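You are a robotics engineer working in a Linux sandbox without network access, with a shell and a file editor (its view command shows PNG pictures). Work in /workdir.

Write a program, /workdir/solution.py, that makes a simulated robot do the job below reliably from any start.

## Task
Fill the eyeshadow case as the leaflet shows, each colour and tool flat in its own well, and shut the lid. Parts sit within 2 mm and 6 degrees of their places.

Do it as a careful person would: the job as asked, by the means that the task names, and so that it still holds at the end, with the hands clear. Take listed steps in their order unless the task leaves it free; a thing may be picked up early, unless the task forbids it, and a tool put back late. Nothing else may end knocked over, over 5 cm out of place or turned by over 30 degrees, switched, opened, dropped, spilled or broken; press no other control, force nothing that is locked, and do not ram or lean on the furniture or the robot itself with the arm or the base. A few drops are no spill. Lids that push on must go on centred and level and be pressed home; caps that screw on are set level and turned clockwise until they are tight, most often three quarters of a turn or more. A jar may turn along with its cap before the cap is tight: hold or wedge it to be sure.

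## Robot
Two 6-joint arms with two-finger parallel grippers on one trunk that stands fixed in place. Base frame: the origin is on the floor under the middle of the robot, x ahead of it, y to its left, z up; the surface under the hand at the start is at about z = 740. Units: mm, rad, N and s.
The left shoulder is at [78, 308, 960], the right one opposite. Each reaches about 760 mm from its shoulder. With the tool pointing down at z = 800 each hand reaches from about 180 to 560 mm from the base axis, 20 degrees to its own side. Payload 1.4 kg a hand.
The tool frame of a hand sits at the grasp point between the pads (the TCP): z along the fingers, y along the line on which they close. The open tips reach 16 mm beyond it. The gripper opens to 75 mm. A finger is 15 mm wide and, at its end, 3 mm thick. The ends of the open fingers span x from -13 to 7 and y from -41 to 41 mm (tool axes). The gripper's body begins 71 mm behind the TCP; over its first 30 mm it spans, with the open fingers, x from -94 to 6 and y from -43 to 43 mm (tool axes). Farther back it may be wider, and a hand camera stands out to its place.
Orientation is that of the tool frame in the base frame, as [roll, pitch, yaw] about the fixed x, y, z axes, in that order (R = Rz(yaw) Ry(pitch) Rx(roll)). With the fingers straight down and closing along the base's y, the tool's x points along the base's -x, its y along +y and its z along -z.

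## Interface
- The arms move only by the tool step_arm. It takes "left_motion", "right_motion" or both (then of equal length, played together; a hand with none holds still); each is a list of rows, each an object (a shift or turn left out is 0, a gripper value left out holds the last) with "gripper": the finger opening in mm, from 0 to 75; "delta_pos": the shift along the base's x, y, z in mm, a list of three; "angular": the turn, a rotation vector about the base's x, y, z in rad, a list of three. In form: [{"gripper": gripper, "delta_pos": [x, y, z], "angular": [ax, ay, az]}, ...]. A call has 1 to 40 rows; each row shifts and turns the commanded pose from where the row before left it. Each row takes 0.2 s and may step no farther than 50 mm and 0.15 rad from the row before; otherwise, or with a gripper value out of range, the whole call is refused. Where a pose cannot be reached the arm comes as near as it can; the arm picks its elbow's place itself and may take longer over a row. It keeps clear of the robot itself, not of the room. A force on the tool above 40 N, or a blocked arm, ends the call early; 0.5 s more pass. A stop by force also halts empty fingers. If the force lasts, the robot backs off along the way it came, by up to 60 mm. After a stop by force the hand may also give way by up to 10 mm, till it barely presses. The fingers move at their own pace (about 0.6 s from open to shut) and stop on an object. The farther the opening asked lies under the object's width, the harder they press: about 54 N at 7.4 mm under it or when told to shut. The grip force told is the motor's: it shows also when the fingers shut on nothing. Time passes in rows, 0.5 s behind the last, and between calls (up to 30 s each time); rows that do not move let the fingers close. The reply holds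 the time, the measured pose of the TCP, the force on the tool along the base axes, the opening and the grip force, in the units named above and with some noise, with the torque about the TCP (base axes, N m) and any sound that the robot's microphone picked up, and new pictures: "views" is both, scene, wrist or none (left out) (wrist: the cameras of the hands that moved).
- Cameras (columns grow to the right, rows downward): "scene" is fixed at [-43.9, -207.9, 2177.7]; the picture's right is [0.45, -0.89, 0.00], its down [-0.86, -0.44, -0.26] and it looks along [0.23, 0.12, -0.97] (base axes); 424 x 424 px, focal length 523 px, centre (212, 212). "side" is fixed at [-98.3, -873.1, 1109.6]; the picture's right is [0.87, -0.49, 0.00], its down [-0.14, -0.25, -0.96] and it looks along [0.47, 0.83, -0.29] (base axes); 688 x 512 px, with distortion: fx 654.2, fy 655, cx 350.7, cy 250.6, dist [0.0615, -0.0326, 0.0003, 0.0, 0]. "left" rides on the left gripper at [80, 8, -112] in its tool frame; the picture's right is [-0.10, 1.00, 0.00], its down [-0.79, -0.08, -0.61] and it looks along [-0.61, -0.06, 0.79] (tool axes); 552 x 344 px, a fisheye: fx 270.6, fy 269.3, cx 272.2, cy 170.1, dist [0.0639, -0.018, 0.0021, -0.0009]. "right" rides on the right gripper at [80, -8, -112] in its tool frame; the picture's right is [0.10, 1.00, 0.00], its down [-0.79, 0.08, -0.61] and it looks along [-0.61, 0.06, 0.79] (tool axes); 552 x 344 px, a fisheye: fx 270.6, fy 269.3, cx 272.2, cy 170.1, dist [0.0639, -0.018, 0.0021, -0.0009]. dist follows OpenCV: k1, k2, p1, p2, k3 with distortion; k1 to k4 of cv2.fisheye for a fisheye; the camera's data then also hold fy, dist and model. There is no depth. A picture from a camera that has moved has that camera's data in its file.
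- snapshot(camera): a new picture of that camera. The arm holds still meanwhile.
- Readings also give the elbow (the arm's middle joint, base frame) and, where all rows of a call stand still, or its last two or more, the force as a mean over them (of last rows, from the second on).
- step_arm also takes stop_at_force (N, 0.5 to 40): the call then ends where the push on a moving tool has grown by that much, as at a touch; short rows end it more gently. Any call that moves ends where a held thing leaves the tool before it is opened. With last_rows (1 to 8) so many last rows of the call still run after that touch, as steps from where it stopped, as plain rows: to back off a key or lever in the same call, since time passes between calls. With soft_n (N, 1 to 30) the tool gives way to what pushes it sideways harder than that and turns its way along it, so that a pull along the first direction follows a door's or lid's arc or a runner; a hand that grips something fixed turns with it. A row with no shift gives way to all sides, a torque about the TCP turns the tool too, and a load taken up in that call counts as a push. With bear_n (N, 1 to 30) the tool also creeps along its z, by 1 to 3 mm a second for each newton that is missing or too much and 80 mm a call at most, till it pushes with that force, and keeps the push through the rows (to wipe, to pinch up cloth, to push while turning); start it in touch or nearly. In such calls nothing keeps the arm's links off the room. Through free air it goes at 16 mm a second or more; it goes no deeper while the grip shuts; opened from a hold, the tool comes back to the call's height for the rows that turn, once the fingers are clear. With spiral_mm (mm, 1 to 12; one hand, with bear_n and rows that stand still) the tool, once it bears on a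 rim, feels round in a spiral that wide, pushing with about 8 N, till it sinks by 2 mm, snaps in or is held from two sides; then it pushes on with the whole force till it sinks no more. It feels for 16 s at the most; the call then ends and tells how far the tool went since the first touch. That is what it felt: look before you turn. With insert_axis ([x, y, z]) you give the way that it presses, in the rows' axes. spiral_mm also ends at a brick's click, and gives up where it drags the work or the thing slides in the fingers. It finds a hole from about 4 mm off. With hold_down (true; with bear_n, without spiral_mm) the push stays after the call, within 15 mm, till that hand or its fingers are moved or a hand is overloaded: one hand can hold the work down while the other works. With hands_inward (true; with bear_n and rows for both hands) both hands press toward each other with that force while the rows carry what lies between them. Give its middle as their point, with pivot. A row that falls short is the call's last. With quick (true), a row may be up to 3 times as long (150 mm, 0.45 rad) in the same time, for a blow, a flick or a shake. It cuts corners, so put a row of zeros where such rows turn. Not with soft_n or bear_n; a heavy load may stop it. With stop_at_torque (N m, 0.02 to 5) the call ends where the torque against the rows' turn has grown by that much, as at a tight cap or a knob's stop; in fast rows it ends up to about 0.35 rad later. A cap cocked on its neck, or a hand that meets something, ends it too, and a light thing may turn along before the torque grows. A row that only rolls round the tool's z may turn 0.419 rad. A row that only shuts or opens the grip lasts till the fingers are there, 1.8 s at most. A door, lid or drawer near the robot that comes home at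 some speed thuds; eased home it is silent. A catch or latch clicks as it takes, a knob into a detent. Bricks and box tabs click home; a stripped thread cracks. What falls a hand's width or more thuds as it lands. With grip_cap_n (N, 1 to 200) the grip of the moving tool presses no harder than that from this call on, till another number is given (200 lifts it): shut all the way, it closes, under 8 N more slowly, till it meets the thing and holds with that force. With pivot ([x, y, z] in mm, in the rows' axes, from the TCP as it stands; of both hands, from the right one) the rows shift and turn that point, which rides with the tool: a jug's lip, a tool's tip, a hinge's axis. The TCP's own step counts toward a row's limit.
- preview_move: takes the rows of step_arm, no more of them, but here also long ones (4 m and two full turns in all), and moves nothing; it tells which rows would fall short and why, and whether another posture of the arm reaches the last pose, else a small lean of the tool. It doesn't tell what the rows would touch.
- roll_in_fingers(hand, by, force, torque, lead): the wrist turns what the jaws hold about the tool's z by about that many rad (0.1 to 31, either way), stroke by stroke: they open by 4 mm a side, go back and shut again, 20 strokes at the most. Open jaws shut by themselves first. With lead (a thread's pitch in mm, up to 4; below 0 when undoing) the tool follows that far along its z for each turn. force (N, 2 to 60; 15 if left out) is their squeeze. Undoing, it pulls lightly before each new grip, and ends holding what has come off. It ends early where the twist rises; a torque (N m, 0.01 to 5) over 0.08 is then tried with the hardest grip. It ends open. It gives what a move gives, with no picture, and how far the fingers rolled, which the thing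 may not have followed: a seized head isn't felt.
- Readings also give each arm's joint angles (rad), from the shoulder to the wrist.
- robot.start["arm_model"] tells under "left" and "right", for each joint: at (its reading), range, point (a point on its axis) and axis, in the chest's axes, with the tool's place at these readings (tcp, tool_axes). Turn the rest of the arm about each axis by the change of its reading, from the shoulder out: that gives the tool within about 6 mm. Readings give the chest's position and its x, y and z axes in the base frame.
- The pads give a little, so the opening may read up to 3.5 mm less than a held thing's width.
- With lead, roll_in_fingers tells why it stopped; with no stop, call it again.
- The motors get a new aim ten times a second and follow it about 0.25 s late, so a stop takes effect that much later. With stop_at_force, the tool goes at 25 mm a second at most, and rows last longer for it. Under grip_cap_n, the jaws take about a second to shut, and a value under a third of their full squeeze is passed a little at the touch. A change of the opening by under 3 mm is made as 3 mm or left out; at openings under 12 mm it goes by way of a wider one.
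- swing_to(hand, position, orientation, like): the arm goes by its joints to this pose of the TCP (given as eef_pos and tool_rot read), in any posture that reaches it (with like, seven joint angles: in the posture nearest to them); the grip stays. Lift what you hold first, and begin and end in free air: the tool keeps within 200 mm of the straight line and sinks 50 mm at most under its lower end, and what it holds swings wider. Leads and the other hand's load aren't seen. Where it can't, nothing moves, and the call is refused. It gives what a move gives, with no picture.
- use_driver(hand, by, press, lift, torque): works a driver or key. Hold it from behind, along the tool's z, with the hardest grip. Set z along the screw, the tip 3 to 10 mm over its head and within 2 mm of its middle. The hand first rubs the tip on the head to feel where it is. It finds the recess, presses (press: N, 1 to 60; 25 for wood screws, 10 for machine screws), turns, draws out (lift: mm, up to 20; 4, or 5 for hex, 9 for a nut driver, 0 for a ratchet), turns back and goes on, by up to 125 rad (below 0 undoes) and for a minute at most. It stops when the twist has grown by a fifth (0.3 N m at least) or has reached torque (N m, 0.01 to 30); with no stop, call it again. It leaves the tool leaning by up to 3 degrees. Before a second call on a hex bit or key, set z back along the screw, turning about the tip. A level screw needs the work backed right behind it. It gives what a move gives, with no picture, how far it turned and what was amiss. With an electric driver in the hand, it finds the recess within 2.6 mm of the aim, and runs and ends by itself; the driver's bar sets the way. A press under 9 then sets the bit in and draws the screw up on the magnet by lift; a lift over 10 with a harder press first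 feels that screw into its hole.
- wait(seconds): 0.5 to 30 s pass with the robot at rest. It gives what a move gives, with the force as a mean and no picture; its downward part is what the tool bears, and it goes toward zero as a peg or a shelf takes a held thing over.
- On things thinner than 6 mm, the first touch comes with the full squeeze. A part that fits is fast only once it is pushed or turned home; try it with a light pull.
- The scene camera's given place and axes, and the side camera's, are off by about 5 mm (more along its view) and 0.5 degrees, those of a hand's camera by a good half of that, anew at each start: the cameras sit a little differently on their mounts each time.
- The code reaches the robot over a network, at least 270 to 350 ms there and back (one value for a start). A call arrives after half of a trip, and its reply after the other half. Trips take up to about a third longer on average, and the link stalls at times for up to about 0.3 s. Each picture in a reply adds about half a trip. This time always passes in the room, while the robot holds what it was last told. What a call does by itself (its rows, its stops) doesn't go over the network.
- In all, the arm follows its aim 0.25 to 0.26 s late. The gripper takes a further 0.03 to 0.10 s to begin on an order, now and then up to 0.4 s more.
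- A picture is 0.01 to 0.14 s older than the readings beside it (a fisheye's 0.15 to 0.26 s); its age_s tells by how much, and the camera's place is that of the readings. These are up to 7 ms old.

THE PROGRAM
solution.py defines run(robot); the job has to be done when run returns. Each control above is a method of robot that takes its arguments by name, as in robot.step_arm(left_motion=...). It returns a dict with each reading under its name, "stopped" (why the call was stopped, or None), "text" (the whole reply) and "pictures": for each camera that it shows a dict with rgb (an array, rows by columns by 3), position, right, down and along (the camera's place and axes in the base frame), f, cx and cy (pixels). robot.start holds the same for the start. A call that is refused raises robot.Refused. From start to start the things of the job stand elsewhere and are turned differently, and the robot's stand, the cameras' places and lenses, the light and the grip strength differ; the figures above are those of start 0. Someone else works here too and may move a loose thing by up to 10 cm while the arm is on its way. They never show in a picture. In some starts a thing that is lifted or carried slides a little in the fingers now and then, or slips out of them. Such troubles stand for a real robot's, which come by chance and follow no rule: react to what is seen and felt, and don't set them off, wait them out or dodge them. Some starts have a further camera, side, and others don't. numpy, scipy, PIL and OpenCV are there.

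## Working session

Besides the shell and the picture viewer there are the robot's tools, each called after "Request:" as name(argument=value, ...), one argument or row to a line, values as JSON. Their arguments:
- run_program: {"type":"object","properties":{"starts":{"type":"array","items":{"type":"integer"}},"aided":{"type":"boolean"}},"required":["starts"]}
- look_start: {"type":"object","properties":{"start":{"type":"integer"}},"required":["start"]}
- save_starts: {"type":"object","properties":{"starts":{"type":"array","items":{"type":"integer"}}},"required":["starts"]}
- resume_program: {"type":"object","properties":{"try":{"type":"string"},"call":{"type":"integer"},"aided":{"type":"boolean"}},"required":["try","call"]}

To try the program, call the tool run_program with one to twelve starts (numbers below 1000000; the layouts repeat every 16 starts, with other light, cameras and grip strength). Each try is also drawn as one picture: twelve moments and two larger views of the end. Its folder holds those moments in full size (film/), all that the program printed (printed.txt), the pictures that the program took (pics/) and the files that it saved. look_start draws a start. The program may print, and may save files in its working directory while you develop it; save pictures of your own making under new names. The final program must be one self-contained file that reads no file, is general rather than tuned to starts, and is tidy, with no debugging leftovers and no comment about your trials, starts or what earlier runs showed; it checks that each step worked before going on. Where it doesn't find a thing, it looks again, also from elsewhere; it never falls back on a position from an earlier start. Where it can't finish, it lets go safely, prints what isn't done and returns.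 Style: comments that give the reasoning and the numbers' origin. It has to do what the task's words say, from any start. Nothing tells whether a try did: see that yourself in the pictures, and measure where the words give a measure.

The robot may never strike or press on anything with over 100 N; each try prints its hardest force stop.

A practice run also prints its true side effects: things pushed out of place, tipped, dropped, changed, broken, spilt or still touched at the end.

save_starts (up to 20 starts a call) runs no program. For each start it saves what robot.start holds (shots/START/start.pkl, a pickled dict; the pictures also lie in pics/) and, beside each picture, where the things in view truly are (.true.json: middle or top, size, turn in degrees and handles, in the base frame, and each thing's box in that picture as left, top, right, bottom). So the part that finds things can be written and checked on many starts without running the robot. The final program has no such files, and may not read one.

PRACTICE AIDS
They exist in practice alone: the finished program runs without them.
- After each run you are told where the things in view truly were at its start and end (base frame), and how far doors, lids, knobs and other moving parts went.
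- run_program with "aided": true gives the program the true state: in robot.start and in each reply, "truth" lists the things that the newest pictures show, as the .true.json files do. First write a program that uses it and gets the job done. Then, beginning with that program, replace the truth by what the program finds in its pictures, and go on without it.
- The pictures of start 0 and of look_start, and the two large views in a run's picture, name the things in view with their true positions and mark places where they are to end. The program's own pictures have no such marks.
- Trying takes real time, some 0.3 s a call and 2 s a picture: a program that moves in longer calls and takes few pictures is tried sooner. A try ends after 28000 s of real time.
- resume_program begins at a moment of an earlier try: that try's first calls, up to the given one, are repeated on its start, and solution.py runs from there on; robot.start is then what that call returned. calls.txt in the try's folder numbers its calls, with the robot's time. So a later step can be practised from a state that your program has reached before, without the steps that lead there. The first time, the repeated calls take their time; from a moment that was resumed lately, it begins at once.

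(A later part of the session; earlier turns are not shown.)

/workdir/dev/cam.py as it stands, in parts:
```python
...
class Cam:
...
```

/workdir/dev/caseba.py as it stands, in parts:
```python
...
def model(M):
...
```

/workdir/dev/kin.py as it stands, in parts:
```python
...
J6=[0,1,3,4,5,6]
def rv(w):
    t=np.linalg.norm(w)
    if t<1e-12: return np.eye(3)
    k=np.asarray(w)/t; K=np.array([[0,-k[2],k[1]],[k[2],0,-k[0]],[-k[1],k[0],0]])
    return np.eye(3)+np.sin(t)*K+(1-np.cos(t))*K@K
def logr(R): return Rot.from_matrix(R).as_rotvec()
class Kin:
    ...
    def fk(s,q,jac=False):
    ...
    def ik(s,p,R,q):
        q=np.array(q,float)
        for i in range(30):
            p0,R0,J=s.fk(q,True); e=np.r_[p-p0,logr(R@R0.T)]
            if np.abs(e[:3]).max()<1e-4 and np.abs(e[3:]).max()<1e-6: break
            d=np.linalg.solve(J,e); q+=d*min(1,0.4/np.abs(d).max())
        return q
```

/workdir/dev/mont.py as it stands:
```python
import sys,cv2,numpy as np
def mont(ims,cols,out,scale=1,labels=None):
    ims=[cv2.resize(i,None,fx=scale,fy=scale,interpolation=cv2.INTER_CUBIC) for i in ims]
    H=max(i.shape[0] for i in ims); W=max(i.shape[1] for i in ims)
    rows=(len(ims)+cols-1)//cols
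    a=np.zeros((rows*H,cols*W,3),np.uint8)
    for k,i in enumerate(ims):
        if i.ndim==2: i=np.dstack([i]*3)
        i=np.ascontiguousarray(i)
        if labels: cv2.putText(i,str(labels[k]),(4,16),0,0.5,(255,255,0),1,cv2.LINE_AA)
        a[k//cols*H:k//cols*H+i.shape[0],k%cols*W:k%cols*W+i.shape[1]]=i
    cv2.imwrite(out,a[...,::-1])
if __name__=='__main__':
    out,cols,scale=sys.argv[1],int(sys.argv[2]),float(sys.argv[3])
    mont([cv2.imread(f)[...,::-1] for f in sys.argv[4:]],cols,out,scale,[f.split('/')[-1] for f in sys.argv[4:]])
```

```bash
cd /workdir/dev; cat > kfit.py <<'E'
from caseba import *
M,out=pickle.load(open('ba.pkl','rb'))
L=pickle.load(open('../runs/003_start0/log.pkl','rb'))
S=L[0]; K={h:Kin(S['arm_model'][h],np.array(S['chest position'])) for h in ('left','right')}
obs=[]
for i,h,p,R in out:
    r=L[i]; q0=np.array(r[h+'_joint angles'])[J6]; tp=np.array(r[h+'_eef_pos']); tR=Rot.from_euler('xyz',r[h+'_tool_rot']).as_matrix()
    q=K[h].ik(tp,tR,q0); c=Cam(r['pictures'][h]); qc=K[h].ik(*r['cmd'][h],q0)
    mp=tR.T@(c.p-tp); mR=tR.T@c.R
    obs.append((i,h,q,mp,mR,p,R,qc-q))
for o in obs[:3]+obs[-3:]: print(o[3],np.degrees(logr(o[4])))
def run(back,sag):
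  def f(x,show=False):
    res=[]
    for i,h,q,mp,mR,p,R,e in obs:
        y=x[5+24*(h=='left'):][:24]
        J=K[h].fk(q,True)[2]; tau=J[2]/400
        tp,tR=K[h].fk(q+y[:6]*.01+back*y[12:18]*.001*np.tanh(e/0.003)+sag*y[18:24]*tau*.01)
        cp=tp+tR@(mp+y[6:9]); cR=tR@rv(y[9:12]*.01)@mR
        Q=rv([0,0,x[3]*.01]); cp2=Q@p*(1+x[4]*.01)+[386,-118,760]+x[:3]; cR2=Q@R
        w=logr(cR2@cR.T); tipe=cp2+cR2@mR.T@(np.array([0,0,16])-mp)-(cp+cR@mR.T@(np.array([0,0,16])-mp))
        res+=[*(tipe/0.5),*(w/0.004)]
        if show: print(i,tipe,np.degrees(w))
    for k in (5,29): res+=[*(x[k:k+6]/3),*(x[k+6:k+9]/2),*(x[k+9:k+12]/.3),*(x[k+12:k+18]/4),*(x[k+18:k+24]/2)]
    res+=[x[2]/0.5]
    return np.array(res)
  o=least_squares(f,np.zeros(53),loss='soft_l1'); x=o.x
  r=o.fun[:6*len(obs)].reshape(-1,6)
  print(back,sag,'case',x[:5],'rms',r[:,:3].std(0)*.5,np.degrees(r[:,3:].std(0)*.004))
  for k in (5,29): print(' off',np.degrees(x[k:k+6]*.01),'mount',x[k+6:k+9],np.degrees(x[k+9:k+12]*.01),'back',x[k+12:k+18],'sag',x[k+18:k+24])
  return f,x
run(0,0); run(1,0); f,x=run(1,1)
E
time python3 kfit.py
```

```text
[  79.75   -7.95 -112.9 ] [-30.59 -27.67  81.1 ]
[  79.9    -7.75 -112.57] [-30.61 -27.77  81.07]
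[  79.92   -7.49 -112.79] [-30.65 -27.79  81.08]
[  79.51    9.22 -112.55] [-28.49 -31.38  91.82]
[  78.49    8.51 -112.45] [-28.5  -31.41  91.71]
[  79.25    8.94 -112.65] [-28.56 -31.35  91.76]
0 0 case [ 1.2   5.19  0.44 -1.42  1.88] rms [0.68 0.74 0.8 ] [0.12 0.13 0.18]
 off [-1.52  0.22  0.67  0.15 -2.86 -3.5 ] mount [ 0.67  2.4  -3.74] [ 0.   -0.16 -0.04] back [ 0. -0. -0. -0.  0. -0.] sag [ 0.  0.  0.  0.  0. -0.]
 off [ 1.33 -0.4   0.9  -1.5   2.25  2.1 ] mount [ 2.01 -0.58 -1.67] [ 0.11  0.13 -0.  ] back [0. 0. 0. 0. 0. 0.] sag [0. 0. 0. 0. 0. 0.]
1 0 case [ 1.9   4.7   0.79 -1.69  1.59] rms [0.5  0.46 0.62] [0.12 0.12 0.13]
 off [-1.68  0.43  0.41  0.16 -2.88 -3.49] mount [ 1.02  2.24 -4.25] [-0.01 -0.14 -0.04] back [-3.07 -1.02  0.23 -0.06 -1.83 -1.17] sag [ 0.  0.  0.  0. -0. -0.]
 off [ 1.42 -0.37  0.84 -1.46  2.23  1.99] mount [ 0.65 -0.52 -1.17] [ 0.09  0.09 -0.  ] back [-2.71 -0.04 -0.81 -0.28 -1.28 -1.54] sag [0. 0. 0. 0. 0. 0.]
1 1 case [ 3.58  5.18  0.17 -1.36  1.42] rms [0.37 0.54 0.53] [0.08 0.12 0.13]
 off [-1.69 -0.07 -0.78  0.71 -2.91 -3.68] mount [ 0.91  2.14 -1.37] [ 0.03 -0.05 -0.04] back [-3.22 -1.31  0.03 -0.52 -1.98 -1.05] sag [-0.   -1.11 -1.67 -0.85 -1.25 -0.07]
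 off [ 1.29  0.36  0.48 -1.44  2.24  2.04] mount [ 0.62 -0.34 -0.89] [ 0.08  0.09 -0.01] back [-2.76  0.22 -0.92 -0.16 -1.43 -1.58] sag [-0.    0.78 -0.16 -1.22 -0.77 -0.03]
real	0m53.448s
user	0m57.911s
sys	0m0.104s
```

```bash
cd /workdir
cd dev; cat > p1_core.py <<'E'
"""Fill the eyeshadow case as its leaflet shows and shut the lid."""
import cv2
import numpy as np
from scipy import ndimage as ndi
from scipy.spatial.transform import Rotation

cv2.setNumThreads(1)
UP = np.array([0.0, 0.0, 1.0])
HANDS = ("left", "right")
rad = np.radians


# ---------------------------------------------------------------- small geometry

def unit(v):
    v = np.asarray(v, float)
    return v / np.maximum(np.linalg.norm(v, axis=-1, keepdims=True), 1e-12)


def turn(w):
    """Rotation matrix of a rotation vector."""
    return cv2.Rodrigues(np.asarray(w, float))[0]


def turn_of(R):
    """Rotation vector of a rotation matrix."""
    return Rotation.from_matrix(R).as_rotvec()


def wrap(a, period=2 * np.pi):
    return (a + period / 2) % period - period / 2


def heading(a):
    return np.array([np.cos(a), np.sin(a), 0.0])


def tool_axes(yaw, pitch=0.0):
    """Fingers down, camera toward -heading(yaw); pitch swings the tips ahead along the heading."""
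    return turn([0, 0, yaw]) @ turn([0, -pitch, 0]) @ np.diag([-1.0, 1.0, -1.0])


def solve(residual, x, rounds=5, soft=None):
    """Gauss-Newton; residuals beyond `soft` are weighted down (Cauchy). Gives x and the information matrix."""
    x = np.array(x, float)
    for _ in range(rounds):
        r = residual(x)
        J = np.stack([(residual(x + 1e-3 * e) - r) / 1e-3 for e in np.eye(len(x))], 1)
        step = np.zeros(len(x))
        for _ in range(1 if soft is None else 5):
            w = np.ones(len(r)) if soft is None else 1 / (1 + ((r + J @ step) / soft) ** 2)
            info = J.T @ (J * w[:, None]) + 1e-9 * np.eye(len(x))
            step = -np.linalg.solve(info, J.T @ (w * r))
        x += step
    return x, info


# ---------------------------------------------------------------- pictures

class View:
    """A picture with its lens model and the place (p) and axes (R) of its camera."""

    def __init__(self, picture):
        self.rgb = np.asarray(picture["rgb"], np.float32)
        self.grey = self.rgb.mean(2)
        self.p = np.array(picture["position"], float)
        u, _, vt = np.linalg.svd(np.array([picture[k] for k in ("right", "down", "along")], float).T)
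        self.R = u @ vt
        self.f = np.array([picture["f"], picture.get("fy", picture["f"])], float)
        self.c = np.array([picture["cx"], picture["cy"]], float)
        self.fisheye = picture.get("model") == "fisheye"
        self.k = np.array(picture.get("dist", np.zeros(5)), float)
        self.hidden = np.zeros(self.grey.shape, np.uint8)

    def stretch(self, s):
        """Radial distortion factor for a squared angle (fisheye) or a squared tangent."""
        k = self.k
        if self.fisheye:
            return 1 + s * (k[0] + s * (k[1] + s * (k[2] + s * k[3])))
        return 1 + np.minimum(s, 1) * (k[0] + np.minimum(s, 1) * k[1])

    def pixel(self, X, p=None, R=None):
        d = (np.asarray(X, float) - (self.p if p is None else p)) @ (self.R if R is None else R)
        r = np.hypot(d[..., 0], d[..., 1]) + 1e-9
        t = np.arctan2(r, d[..., 2])
        t = np.minimum(t, 1.7) if self.fisheye else np.tan(np.minimum(t, 1.4))
        return d[..., :2] * (t * self.stretch(t * t) / r)[..., None] * self.f + self.c

    def ray(self, uv):
        a = (np.asarray(uv, float) - self.c) / self.f
        bent = t = np.linalg.norm(a, axis=-1) + 1e-9
        for _ in range(8):
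            t = bent / self.stretch(t * t)
        t = t if self.fisheye else np.arctan(t)
        return np.concatenate([a * (np.sin(t) / bent)[..., None], np.cos(t)[..., None]], -1) @ self.R.T

    def on_level(self, uv, z):
        d = self.ray(uv)
        return self.p + d * ((z - self.p[2]) / np.minimum(d[..., 2], -1e-3))[..., None]

    def sample(self, image, uv):
        uv = np.asarray(uv, np.float32)
        flat = uv.reshape(-1, 2)
        rows = -(-len(flat) // 1024)
        grid = np.resize(flat, (max(rows, 1) * 1024, 2)).reshape(-1, 1024, 2)
        out = cv2.remap(image, grid, None, cv2.INTER_CUBIC, borderMode=cv2.BORDER_REPLICATE)
        return out.reshape(-1, *image.shape[2:])[:len(flat)].reshape(uv.shape[:-1] + image.shape[2:])

    def shows(self, uv, margin=4):
        h, w = self.grey.shape
        u, v = np.round(uv[..., 0]).astype(int), np.round(uv[..., 1]).astype(int)
        inside = (u >= margin) & (u < w - margin) & (v >= margin) & (v < h - margin)
        return inside & (self.hidden[np.clip(v, 0, h - 1), np.clip(u, 0, w - 1)] == 0)


# ---------------------------------------------------------------- kinematics

class Chain:
    """One arm: a swivel, three parallel pitch joints, a sideways wrist joint and a roll."""
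    USED = [0, 1, 3, 4, 5, 6]  # the third of the seven reported joints does not exist on this arm

    def __init__(self, model, chest, axes):
        self.at = np.array(model["at"], float)[self.USED]
        self.range = np.array(model["range"], float)[self.USED]
        self.point = np.array(model["point"], float)[self.USED] @ axes + chest
        self.axis = unit(np.array(model["axis"], float)[self.USED] @ axes)
        self.tcp = np.array(model["tcp"], float) @ axes + chest
        u, _, vt = np.linalg.svd((np.array(model["tool_axes"], float) @ axes).T)
        self.R = u @ vt
        self.base = self.point[0]
        # The last two axes meet in a point that rides with the tool.
        s = np.linalg.lstsq(np.c_[self.axis[4], -self.axis[5]], self.point[5] - self.point[4], rcond=None)[0]
        wrist = self.point[4] + s[0] * self.axis[4]
        self.wrist = (wrist - self.tcp) @ self.R
        self.hand = np.linalg.norm(wrist - self.point[3])
        self.upper, self.fore = np.linalg.norm(np.diff(self.point[1:4], axis=0), axis=1)
        self.shoulder = np.array([np.linalg.norm((self.point[1] - self.base)[:2]), self.point[1, 2]])
        side = np.cross(UP, unit((wrist - self.base) * [1, 1, 0]))
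        self.sense = np.sign([self.axis[0] @ UP, *(self.axis[1:4] @ side),
                              self.axis[4] @ np.cross(side, self.R[:, 2]), self.axis[5] @ self.R[:, 2]])
        self.zero = self.angles(self.tcp, self.R)[0]

    def forward(self, q):
        R, t = np.eye(3), np.zeros(3)
        for point, axis, angle in zip(self.point, self.axis, q - self.at):
            Q = turn(axis * angle)
            R, t = R @ Q, t + R @ (point - Q @ point)
        return R @ self.tcp + t, R @ self.R

    def angles(self, p, R):
        """Link angles for a pose, and by how many mm the stretched arm would outreach it."""
        wrist = p + R @ self.wrist - self.base * [1, 1, 0]
        swivel = np.arctan2(wrist[1], wrist[0])
        x, _, z = (turn([0, 0, -swivel]) @ R).T
        hand = np.arctan2(-z[0], -z[2])
        along = np.array([-np.sin(hand), 0, -np.cos(hand)])
        across = np.array([along[2], 0, -along[0]])
        sideways = np.arctan2(-z[1], z @ along)
        roll = np.arctan2(x @ np.cross(z, across), x @ across)
        r, h = np.array([np.hypot(*wrist[:2]), wrist[2]]) - self.hand * along[::2] - self.shoulder
        d = np.hypot(r, h)
        a, b = self.upper, self.fore
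        elbow = np.arccos(np.clip((d * d - a * a - b * b) / (2 * a * b), -1, 1))
        upper = np.arctan2(r, h) - np.arctan2(b * np.sin(elbow), a + b * np.cos(elbow))
        return np.array([swivel, upper, elbow, hand - upper - elbow, sideways, roll]), a + b - d

    def inverse(self, p, R):
        angles, spare = self.angles(p, R)
        return self.at + (angles - self.zero) * self.sense, spare
E
python3 -c "
from p1_core import *
import pickle
for s in (0,4):
  S=pickle.load(open(f'../shots/{s}/start.pkl','rb'))
  for h in HANDS:
    C=Chain(S['arm_model'][h],np.array(S['chest position']),np.array(S['chest axes']))
    print(C.sense,C.wrist,C.hand,C.upper,C.fore,C.shoulder,C.range.T)
    rnd=np.random.RandomState(0)
    for k in range(3):
        q=C.at+rnd.uniform(-.8,.8,6); p,R=C.forward(q); print(np.round((C.inverse(p,R)[0]-q)*1e3,2))
import timeit; print(timeit.timeit(lambda:C.inverse(p,R),number=1000),timeit.timeit(lambda:C.forward(q),number=1000))
"
```

```text
[-1.  1.  1.  1. -1. -1.] [-4.40051429e+01 -4.84309695e-02 -1.66358649e+02] 73.94488130380596 264.05257052337134 252.25167987547673 [ 20.00324974 960.1       ] [[-2.58309 -1.53589  0.03491 -1.53589  0.03491 -2.05949]
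 [ 3.01942  2.05949  3.05433  1.53589  3.10669  2.05949]]
[-0.   -0.03 -0.03  0.05 -0.05 -0.01]
[ 0.04 -0.04 -0.11  0.16 -0.1  -0.05]
[-0.02 -0.19  0.66 -0.54  0.01  0.03]
[1. 1. 1. 1. 1. 1.] [-4.40747500e+01 -5.94452577e-02 -1.66314619e+02] 73.91156400146129 264.0467193509513 252.2340183242538 [ 20.03397115 960.1       ] [[-2.58309 -1.53589  0.03491 -1.53589  0.03491 -2.05949]
 [ 3.01942  2.05949  3.05433  1.53589  3.10669  2.05949]]
[ 0.01 -0.   -0.01  0.02  0.04  0.01]
[-0.04 -0.01 -0.02  0.    0.11  0.04]
[ 0.03 -0.02  0.09 -0.   -0.03 -0.01]
[-1.  1.  1.  1. -1. -1.] [-4.39702627e+01  1.16466039e-02 -1.66243176e+02] 74.01844587777464 264.00687491048404 252.24149143231767 [ 19.98224212 960.1       ] [[-2.58309 -1.53589  0.03491 -1.53589  0.03491 -2.05949]
 [ 3.01942  2.05949  3.05433  1.53589  3.10669  2.05949]]
[ 0.    0.   -0.09  0.1   0.01  0.  ]
[-0.01 -0.02 -0.19  0.18  0.03  0.01]
[ 0.01 -0.23  0.86 -0.56  0.   -0.04]
[1. 1. 1. 1. 1. 1.] [-4.39844922e+01  3.18652770e-02 -1.66326204e+02] 73.94932387776457 263.99954545415414 252.25792356237298 [ 19.9812412 960.1      ] [[-2.58309 -1.53589  0.03491 -1.53589  0.03491 -2.05949]
 [ 3.01942  2.05949  3.05433  1.53589  3.10669  2.05949]]
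[ 0.   -0.03  0.02  0.02 -0.   -0.01]
[ 0.01 -0.01 -0.02  0.03 -0.03  0.02]
[ 0.   -0.11  0.29 -0.13  0.03 -0.07]
0.06705409200003487 0.08700828899986845
```

```bash
cd /workdir/dev; cat > ex3.py <<'E'
import pickle
LOG=[]
class X:
    def __init__(s,robot):
        s.r=robot; S=robot.start; s.C={h:Chain(S['arm_model'][h],np.array(S['chest position']),np.array(S['chest axes'])) for h in HANDS}
        s.cmd={h:(np.array(S[h+'_eef_pos']),Rotation.from_euler('xyz',S[h+'_tool_rot']).as_matrix()) for h in HANDS}; s.g={h:75 for h in HANDS}
        LOG.append(dict(S,tag='start'))
    def ok(s,h,p,R):
        q,sp=s.C[h].inverse(p,R); return sp>4 and (q>s.C[h].range[:,0]+.05).all() and (q<s.C[h].range[:,1]-.05).all()
    def go(s,h,p,R,g=None,views=None,tag='go'):
        C=s.C[h]; p=np.array(p,float)
        if not s.ok(h,p,R): print('skip',tag,h,p); return
        q0=C.inverse(*s.cmd[h])[0]; q1=C.inverse(p,R)[0]
        if g is not None: s.g[h]=g
        for n in range(1,60):
            P=[s.cmd[h]]+[C.forward(q0+(q1-q0)*k/n) for k in range(1,n)]+[(p,R)]
            rows=[dict(delta_pos=list(b[0]-a[0]),angular=list(turn_of(b[1]@a[1].T)),gripper=s.g[h]) for a,b in zip(P,P[1:])]
            if all(np.linalg.norm(r['delta_pos'])<40 and np.linalg.norm(r['angular'])<.14 for r in rows): break
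        r=s.r.step_arm(**{h+'_motion':rows+[{}]*(2 if g is None else 4)},**({'views':views} if views else {})); s.cmd[h]=(p,R)
        LOG.append(dict(r,tag=tag,h=h,cmd=s.cmd[h])); e=np.array(r[h+'_eef_pos'])-p
        if np.abs(e).max()>11 or r['stopped']: print(len(LOG)-1,tag,h,p,e,r['stopped'])
    def az(s,h,p): d=np.array(p)-s.C[h].base; return np.arctan2(d[1],d[0])
    def hover(s,h,p,dy=0,tag='',views='wrist',g=None):
        for a in range(0,60,5):
            R=tool_axes(s.az(h,p)+dy,rad(a))
            if s.ok(h,np.array(p,float),R): return s.go(h,p,R,views=views,tag=tag,g=g)
        print('far',tag)
def run(robot):
    x=X(robot); T={t['name']:t for t in robot.start['truth']}
    x.hover('left',[230,480,930],views=None); x.hover('right',[230,-500,930],views='scene',tag='park')
    T.update({t['name']:t for t in LOG[-1]['truth']})
    y=np.array([t['centre'] for t in T.values() if t['tilt']>20 and 'eyesh' in t['name']]); print(y)
    cx,cy={(284,431):(500,-105),(272,447):(392,-100),(286,428):(385,-110),(245,481):(440,-25)}[tuple(round(v) for v in robot.start['left_eef_pos'][:2])]
    for h in HANDS:
        sg=1 if h=='left' else -1
        x.hover(h,[cx,cy+sg*240,850],views=None)
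        for g in (75,50,28,10,0): x.hover(h,[cx,cy+sg*240,850],tag='grip',g=g)
        x.g[h]=45
        for k,(dx,dy,dz,dyaw) in enumerate([(0,60,830,0),(-20,0,850,.7),(10,40,820,-.5),(-10,100,830,1.2),(20,90,860,-1.0),(30,20,820,.3)]):
            x.hover(h,[cx+dx,cy+sg*dy,dz],dyaw*sg,tag='cal')
        x.hover(h,[cx+90,cy+sg*60,900],tag='lid'); x.hover(h,[cx+150,cy+sg*130,900],-sg*.5,tag='lid');  x.hover(h,[cx+50,cy+sg*220,900],views=None)
        for n,t in sorted(T.items(),key=lambda a:a[1]['centre'][0]):
            if ('deep' in n)!=(h=='right'): continue
            c=np.array(t['centre']); x.hover(h,c+[0,0,60],tag=n)
            if t['tilt']>20: x.hover(h,c+[0,0,45],dy=0.8*sg,tag=n)
        if h=='right': x.hover(h,[cx+130,cy-250,830],1.3,tag='tools')
        p=x.cmd[h][0]; x.hover(h,[p[0],p[1],900],views=None)
        x.hover(h,[230,sg*490,930],views=None)
    pickle.dump(LOG,open('log.pkl','wb'))
E
cat p1_core.py ex3.py > ../solution.py
```

```text
(no output)
```

Request:
run_program(
  starts=[10,1,14,2],
  aided=true,
)

```text
start 10: the program ran to its end; ended at 157 s after 57 calls; force stops 0; side effects: none; picture: runs/004_start10/film.png
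truly, at the start (base frame, mm): white eyeshadow pan middle [374.0, 237.0, 751.0], turned 88.0 degrees; yellow eyeshadow pan middle [691.0, 83.0, 756.0], turned -31.0 degrees; orange eyeshadow pan middle [370.0, 61.0, 753.0], turned -93.0 degrees; red eyeshadow pan middle [533.0, 239.0, 751.0], turned 92.0 degrees; pink eyeshadow pan middle [370.0, 189.0, 754.0], turned -90.0 degrees; purple eyeshadow pan middle [746.0, 201.0, 745.0], turned -125.0 degrees; green eyeshadow pan middle [510.0, 124.0, 756.0], turned -103.0 degrees; teal eyeshadow pan middle [562.0, 95.0, 756.0], turned 41.0 degrees; blue eyeshadow pan middle [460.0, 114.0, 756.0], turned 95.0 degrees; grey eyeshadow pan middle [620.0, 95.0, 756.0], turned -91.0 degrees; brown eyeshadow pan middle [453.0, 241.0, 750.0], turned 104.0 degrees; black eyeshadow pan middle [353.0, 111.0, 744.0], turned 82.0 degrees; deep pearl pan middle [464.0, -513.0, 744.0], turned 0.0 degrees; deep champagne pan middle [580.0, -432.0, 756.0], turned 168.0 degrees; deep rose pan middle [389.0, -381.0, 756.0], turned -101.0 degrees; deep bronze pan middle [517.0, -329.0, 756.0], turned 16.0 degrees
truly, at the end (base frame, mm): white eyeshadow pan middle [374.0, 237.0, 751.0], turned 88.0 degrees; yellow eyeshadow pan middle [691.0, 83.0, 756.0], turned -31.0 degrees; orange eyeshadow pan middle [370.0, 61.0, 753.0], turned -93.0 degrees; red eyeshadow pan middle [533.0, 239.0, 751.0], turned 92.0 degrees; pink eyeshadow pan middle [370.0, 189.0, 754.0], turned -90.0 degrees; purple eyeshadow pan middle [746.0, 201.0, 745.0], turned -125.0 degrees; green eyeshadow pan middle [510.0, 124.0, 756.0], turned -103.0 degrees; teal eyeshadow pan middle [562.0, 95.0, 756.0], turned 41.0 degrees; blue eyeshadow pan middle [460.0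, 114.0, 756.0], turned 95.0 degrees; grey eyeshadow pan middle [620.0, 95.0, 756.0], turned -91.0 degrees; brown eyeshadow pan middle [453.0, 241.0, 750.0], turned 104.0 degrees; black eyeshadow pan middle [353.0, 111.0, 744.0], turned 82.0 degrees; deep pearl pan middle [464.0, -513.0, 744.0], turned 0.0 degrees; deep champagne pan middle [580.0, -432.0, 756.0], turned 168.0 degrees; deep rose pan middle [389.0, -381.0, 756.0], turned -101.0 degrees; deep bronze pan middle [517.0, -329.0, 756.0], turned 16.0 degrees
[[374. 237. 751.]
 [370.  61. 753.]
 [533. 239. 751.]
 [370. 189. 754.]
 [453. 241. 750.]
 [353. 111. 744.]]
10 cal left [ 480. -105.  850.] [ -8.    7.5 -19.7] None
14 cal left [530. -85. 820.] [ 2.3 -0.1 14. ] None
16 lid left [650.  25. 900.] [ -4.3   4.  -14.8] None
17  left [550. 115. 900.] [ -5.4   1.6 -18.1] None
far 
49 lid right [ 590. -165.  900.] [ -4.4  -3.9 -12.4] None
far tools

start 1: the program ran to its end; ended at 159 s after 58 calls; force stops 0; side effects: none; picture: runs/004_start1/film.png
truly, at the start (base frame, mm): white eyeshadow pan middle [409.0, 74.0, 756.0], turned -85.0 degrees; yellow eyeshadow pan middle [537.0, 190.0, 756.0], turned 63.0 degrees; orange eyeshadow pan middle [412.0, 239.0, 751.0], turned -77.0 degrees; red eyeshadow pan middle [473.0, 132.0, 756.0], turned -11.0 degrees; pink eyeshadow pan middle [585.0, 236.0, 752.0], turned -179.0 degrees; purple eyeshadow pan middle [700.0, 130.0, 745.0], turned 60.0 degrees; green eyeshadow pan middle [473.0, 74.0, 756.0], turned 26.0 degrees; teal eyeshadow pan middle [293.0, 79.0, 756.0], turned 80.0 degrees; blue eyeshadow pan middle [338.0, 240.0, 751.0], turned 105.0 degrees; grey eyeshadow pan middle [589.0, 52.0, 756.0], turned -122.0 degrees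; brown eyeshadow pan middle [363.0, 194.0, 756.0], turned -105.0 degrees; black eyeshadow pan middle [290.0, 128.0, 756.0], turned 22.0 degrees; deep pearl pan middle [424.0, -288.0, 756.0], turned -67.0 degrees; deep champagne pan middle [415.0, -457.0, 752.0], turned -177.0 degrees; deep rose pan middle [421.0, -364.0, 756.0], turned -177.0 degrees; deep bronze pan middle [269.0, -287.0, 754.0], turned 91.0 degrees
truly, at the end (base frame, mm): white eyeshadow pan middle [409.0, 74.0, 756.0], turned -85.0 degrees; yellow eyeshadow pan middle [537.0, 190.0, 756.0], turned 63.0 degrees; orange eyeshadow pan middle [412.0, 239.0, 751.0], turned -77.0 degrees; red eyeshadow pan middle [473.0, 132.0, 756.0], turned -11.0 degrees; pink eyeshadow pan middle [585.0, 236.0, 752.0], turned -179.0 degrees; purple eyeshadow pan middle [700.0, 130.0, 745.0], turned 60.0 degrees; green eyeshadow pan middle [473.0, 74.0, 756.0], turned 26.0 degrees; teal eyeshadow pan middle [293.0, 79.0, 756.0], turned 80.0 degrees; blue eyeshadow pan middle [338.0, 240.0, 751.0], turned 105.0 degrees; grey eyeshadow pan middle [589.0, 52.0, 756.0], turned -122.0 degrees; brown eyeshadow pan middle [363.0, 194.0, 756.0], turned -105.0 degrees; black eyeshadow pan middle [290.0, 128.0, 756.0], turned 22.0 degrees; deep pearl pan middle [424.0, -288.0, 756.0], turned -67.0 degrees; deep champagne pan middle [415.0, -457.0, 752.0], turned -177.0 degrees; deep rose pan middle [421.0, -364.0, 756.0], turned -177.0 degrees; deep bronze pan middle [269.0, -287.0, 754.0], turned 91.0 degrees
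[[412. 239. 751.]
 [585. 236. 752.]
 [338. 240. 751.]]

start 14: the program ran to its end; ended at 150 s after 57 calls; force stops 0; side effects: none; picture: runs/004_start14/film.png
truly, at the start (base frame, mm): white eyeshadow pan middle [478.0, 213.0, 756.0], turned -41.0 degrees; yellow eyeshadow pan middle [524.0, 115.0, 756.0], turned -170.0 degrees; orange eyeshadow pan middle [281.0, -79.0, 756.0], turned -18.0 degrees; red eyeshadow pan middle [270.0, 14.0, 753.0], turned 85.0 degrees; pink eyeshadow pan middle [357.0, 182.0, 756.0], turned -67.0 degrees; purple eyeshadow pan middle [504.0, 64.0, 756.0], turned -75.0 degrees; green eyeshadow pan middle [275.0, -177.0, 753.0], turned -167.0 degrees; teal eyeshadow pan middle [305.0, 240.0, 753.0], turned -177.0 degrees; blue eyeshadow pan middle [292.0, 76.0, 756.0], turned -61.0 degrees; grey eyeshadow pan middle [643.0, 167.0, 745.0], turned 29.0 degrees; brown eyeshadow pan middle [423.0, 124.0, 756.0], turned -26.0 degrees; black eyeshadow pan middle [536.0, 236.0, 752.0], turned 1.0 degrees; deep pearl pan middle [381.0, -424.0, 756.0], turned 138.0 degrees; deep champagne pan middle [269.0, -253.0, 753.0], turned 125.0 degrees; deep rose pan middle [473.0, -424.0, 756.0], turned -35.0 degrees; deep bronze pan middle [328.0, -323.0, 756.0], turned 101.0 degrees
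truly, at the end (base frame, mm): white eyeshadow pan middle [478.0, 213.0, 756.0], turned -41.0 degrees; yellow eyeshadow pan middle [524.0, 115.0, 756.0], turned -170.0 degrees; orange eyeshadow pan middle [281.0, -79.0, 756.0], turned -18.0 degrees; red eyeshadow pan middle [270.0, 14.0, 753.0], turned 85.0 degrees; pink eyeshadow pan middle [357.0, 182.0, 756.0], turned -67.0 degrees; purple eyeshadow pan middle [504.0, 64.0, 756.0], turned -75.0 degrees; green eyeshadow pan middle [275.0, -177.0, 753.0], turned -167.0 degrees; teal eyeshadow pan middle [305.0, 240.0, 753.0], turned -177.0 degrees; blue eyeshadow pan middle [292.0, 76.0, 756.0], turned -61.0 degrees; grey eyeshadow pan middle [643.0, 167.0, 745.0], turned 29.0 degrees; brown eyeshadow pan middle [423.0, 124.0, 756.0], turned -26.0 degrees; black eyeshadow pan middle [536.0, 236.0, 752.0], turned 1.0 degrees; deep pearl pan middle [381.0, -424.0, 756.0], turned 138.0 degrees; deep champagne pan middle [269.0, -253.0, 753.0], turned 125.0 degrees; deep rose pan middle [473.0, -424.0, 756.0], turned -35.0 degrees; deep bronze pan middle [328.0, -323.0, 756.0], turned 101.0 degrees
[[ 270.   14.  753.]
 [ 275. -177.  753.]
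 [ 305.  240.  753.]
 [ 536.  236.  752.]]
34  left [643. 167. 900.] [ -0.7   2.7 -13.9] None

start 2: the program ran to its end; ended at 147 s after 56 calls; force stops 0; side effects: none; picture: runs/004_start2/film.png
truly, at the start (base frame, mm): white eyeshadow pan middle [603.0, 341.0, 750.0], turned 63.0 degrees; yellow eyeshadow pan middle [759.0, 239.0, 745.0], turned 172.0 degrees; orange eyeshadow pan middle [505.0, 337.0, 752.0], turned -97.0 degrees; red eyeshadow pan middle [348.0, 259.0, 756.0], turned -107.0 degrees; pink eyeshadow pan middle [520.0, 173.0, 756.0], turned 110.0 degrees; purple eyeshadow pan middle [641.0, 157.0, 756.0], turned -179.0 degrees; green eyeshadow pan middle [324.0, 166.0, 752.0], turned 165.0 degrees; teal eyeshadow pan middle [513.0, 239.0, 756.0], turned 62.0 degrees; blue eyeshadow pan middle [439.0, 329.0, 756.0], turned -113.0 degrees; grey eyeshadow pan middle [628.0, 209.0, 756.0], turned 43.0 degrees; brown eyeshadow pan middle [406.0, 270.0, 756.0], turned -134.0 degrees; black eyeshadow pan middle [459.0, 232.0, 756.0], turned -122.0 degrees; deep pearl pan middle [482.0, -278.0, 756.0], turned 173.0 degrees; deep champagne pan middle [490.0, -331.0, 756.0], turned -11.0 degrees; deep rose pan middle [407.0, -279.0, 756.0], turned 72.0 degrees; deep bronze pan middle [321.0, -23.0, 753.0], turned -180.0 degrees
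truly, at the end (base frame, mm): white eyeshadow pan middle [603.0, 341.0, 750.0], turned 63.0 degrees; yellow eyeshadow pan middle [759.0, 239.0, 745.0], turned 172.0 degrees; orange eyeshadow pan middle [505.0, 337.0, 752.0], turned -97.0 degrees; red eyeshadow pan middle [348.0, 259.0, 756.0], turned -107.0 degrees; pink eyeshadow pan middle [520.0, 173.0, 756.0], turned 110.0 degrees; purple eyeshadow pan middle [641.0, 157.0, 756.0], turned -179.0 degrees; green eyeshadow pan middle [324.0, 166.0, 752.0], turned 165.0 degrees; teal eyeshadow pan middle [513.0, 239.0, 756.0], turned 62.0 degrees; blue eyeshadow pan middle [439.0, 329.0, 756.0], turned -113.0 degrees; grey eyeshadow pan middle [628.0, 209.0, 756.0], turned 43.0 degrees; brown eyeshadow pan middle [406.0, 270.0, 756.0], turned -134.0 degrees; black eyeshadow pan middle [459.0, 232.0, 756.0], turned -122.0 degrees; deep pearl pan middle [482.0, -278.0, 756.0], turned 173.0 degrees; deep champagne pan middle [490.0, -331.0, 756.0], turned -11.0 degrees; deep rose pan middle [407.0, -279.0, 756.0], turned 72.0 degrees; deep bronze pan middle [321.0, -23.0, 753.0], turned -180.0 degrees
[[603. 341. 750.]
 [505. 337. 752.]
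 [324. 166. 752.]]
15 lid left [530.  35. 900.] [ -3.5   0.5 -14.7] None
30 grey eyeshadow pan left [628. 209. 816.] [ -4.7   4.4 -12.7] None
far 
46 lid right [530. -85. 900.] [ -2.   -0.6 -13. ] None
```

```bash
ls /workdir/runs
```

```text
002_start0
003_start0
004_start1
004_start10
004_start14
004_start2
```

```bash
cd /workdir/dev; python3 -c "
from p1_core import *
from mont import mont
import pickle
for s,out in ((10,'a'),(14,'b')):
    L=pickle.load(open(f'../runs/004_start{s}/log.pkl','rb')); ims=[];lab=[]
    for i,r in enumerate(L):
        if 'pan' in r['tag']:
            t=[t for t in r['truth'] if t['name']==r['tag']][0]
            v=View(r['pictures'][r['h']]); b=t['box']; u=int((b[0]+b[2])/2); w=int((b[1]+b[3])/2)
            if s==14 and t['tilt']<10: continue
            im=np.pad(v.rgb.astype('u1'),((60,60),(60,60),(0,0)))[w+15:w+105,u+15:u+105]
            ims.append(im); lab.append(f\"{i} {r['tag'][:10]} t{t['tilt']}\")
    if s==14:
        L=pickle.load(open(f'../runs/004_start1/log.pkl','rb'))
        for i,r in enumerate(L):
          if 'deep' in r['tag']:
            t=[t for t in r['truth'] if t['name']==r['tag']][0]
            v=View(r['pictures'][r['h']]); b=t['box']; u=int((b[0]+b[2])/2); w=int((b[1]+b[3])/2)
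            ims.append(np.pad(v.rgb.astype('u1'),((60,60),(60,60),(0,0)))[w+15:w+105,u+15:u+105]); lab.append(f\"{i} {r['tag'][:10]} t{t['tilt']}\")
    mont(ims,6,f'../v/{out}.png',2.8,lab)
"
```

```text
Traceback (most recent call last):
  File "<string>", line 10, in <module>
    v=View(r['pictures'][r['h']]); b=t['box']; u=int((b[0]+b[2])/2); w=int((b[1]+b[3])/2)
                                     ~^^^^^^^
KeyError: 'box'
```

View /workdir/v/a.png

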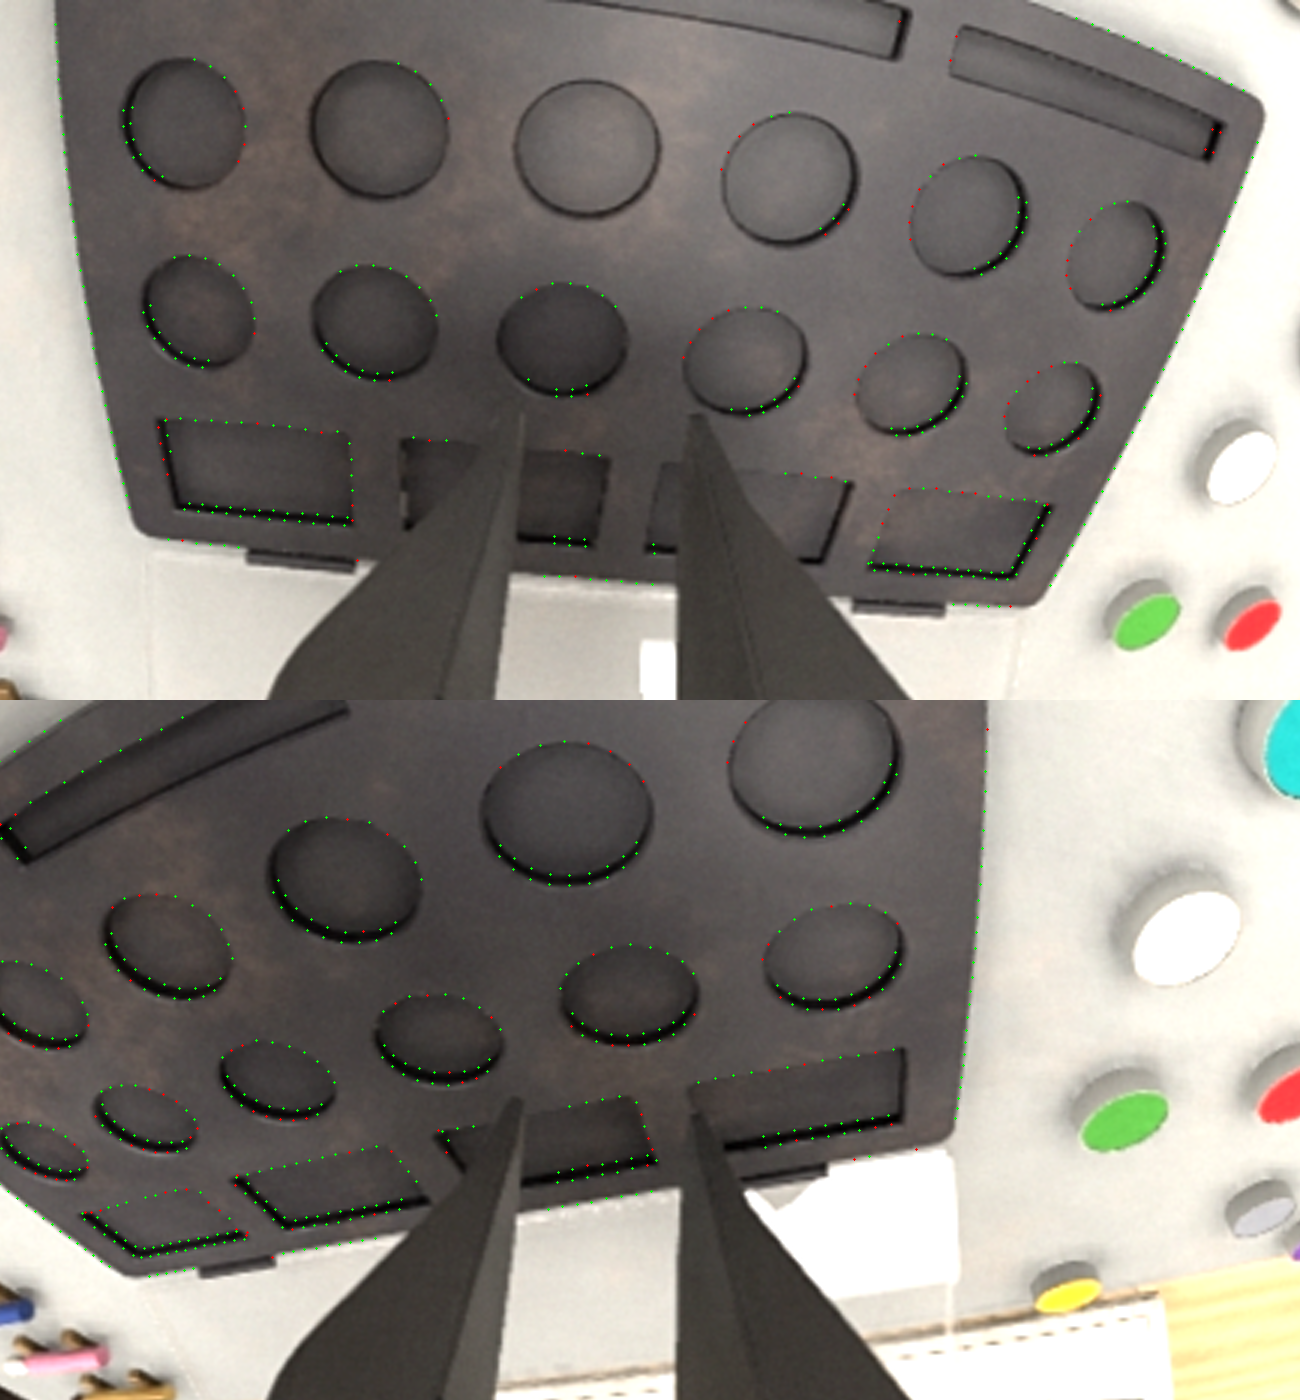

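View /workdir/v/b.png

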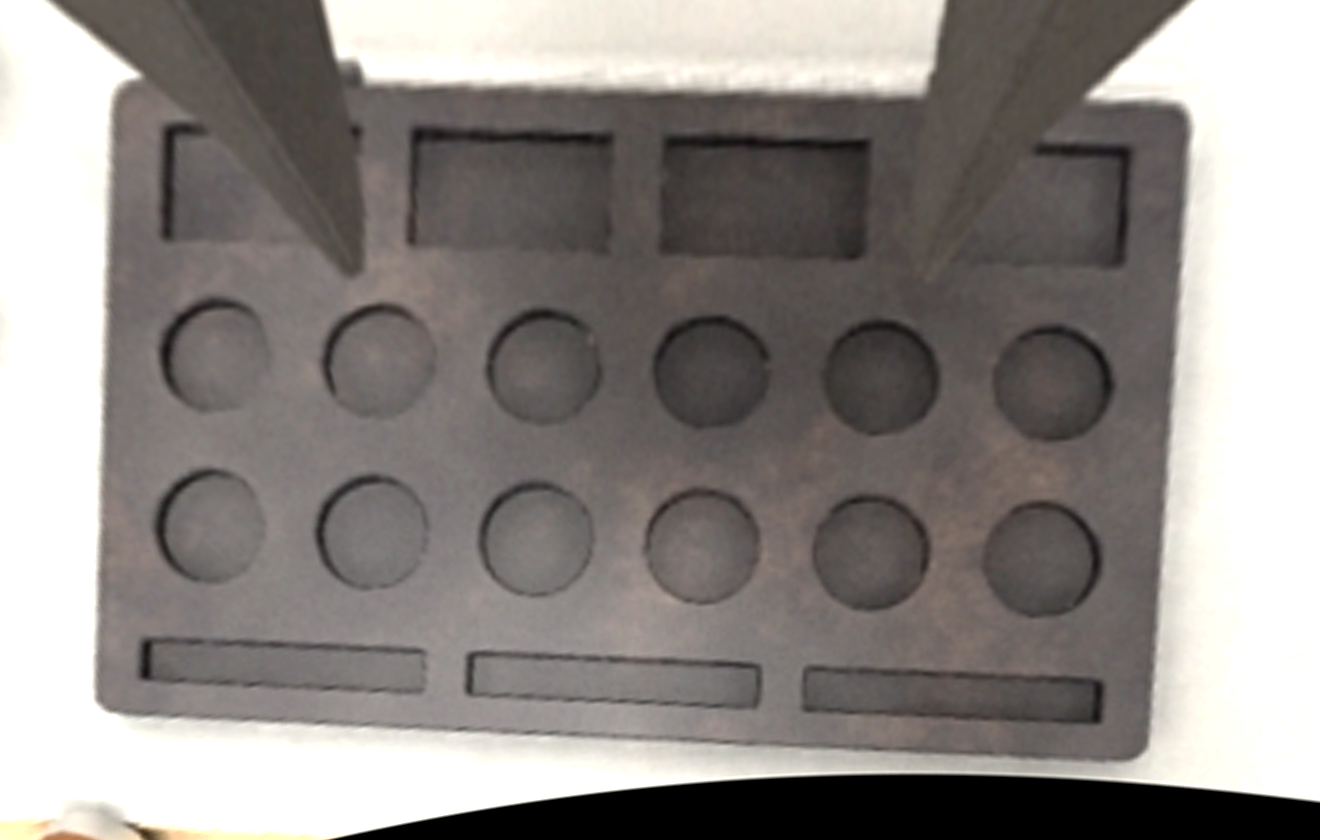

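```bash
cd /workdir/dev; python3 -c "
from p1_core import *
from mont import mont
import pickle
def crops(s,f):
    L=pickle.load(open(f'../runs/004_start{s}/log.pkl','rb')); ims=[];lab=[]
    for i,r in enumerate(L):
        if 'pan' in r['tag']:
            t=[t for t in r['truth'] if t['name']==r['tag']][0]
            if not f(t): continue
            v=View(r['pictures'][r['h']]); u,w=v.pixel(t['centre']).astype(int)
            ims.append(np.pad(v.rgb.astype('u1'),((60,60),(60,60),(0,0)))[w+10:w+110,u+10:u+110]); lab.append(f\"{i} {r['tag'][:10]} t{t['tilt']}\")
    return ims,lab
a,l=crops(10,lambda t:1); mont(a,6,'../v/a.png',2.5,l)
a,l=crops(14,lambda t:t['tilt']>10); b,m=crops(1,lambda t:'deep' in t['name'] or 'gre' in t['name'] or 'black' in t['name']); mont(a+b,7,'../v/b.png',2.2,l+m)
"
```

```text
(no output)
```

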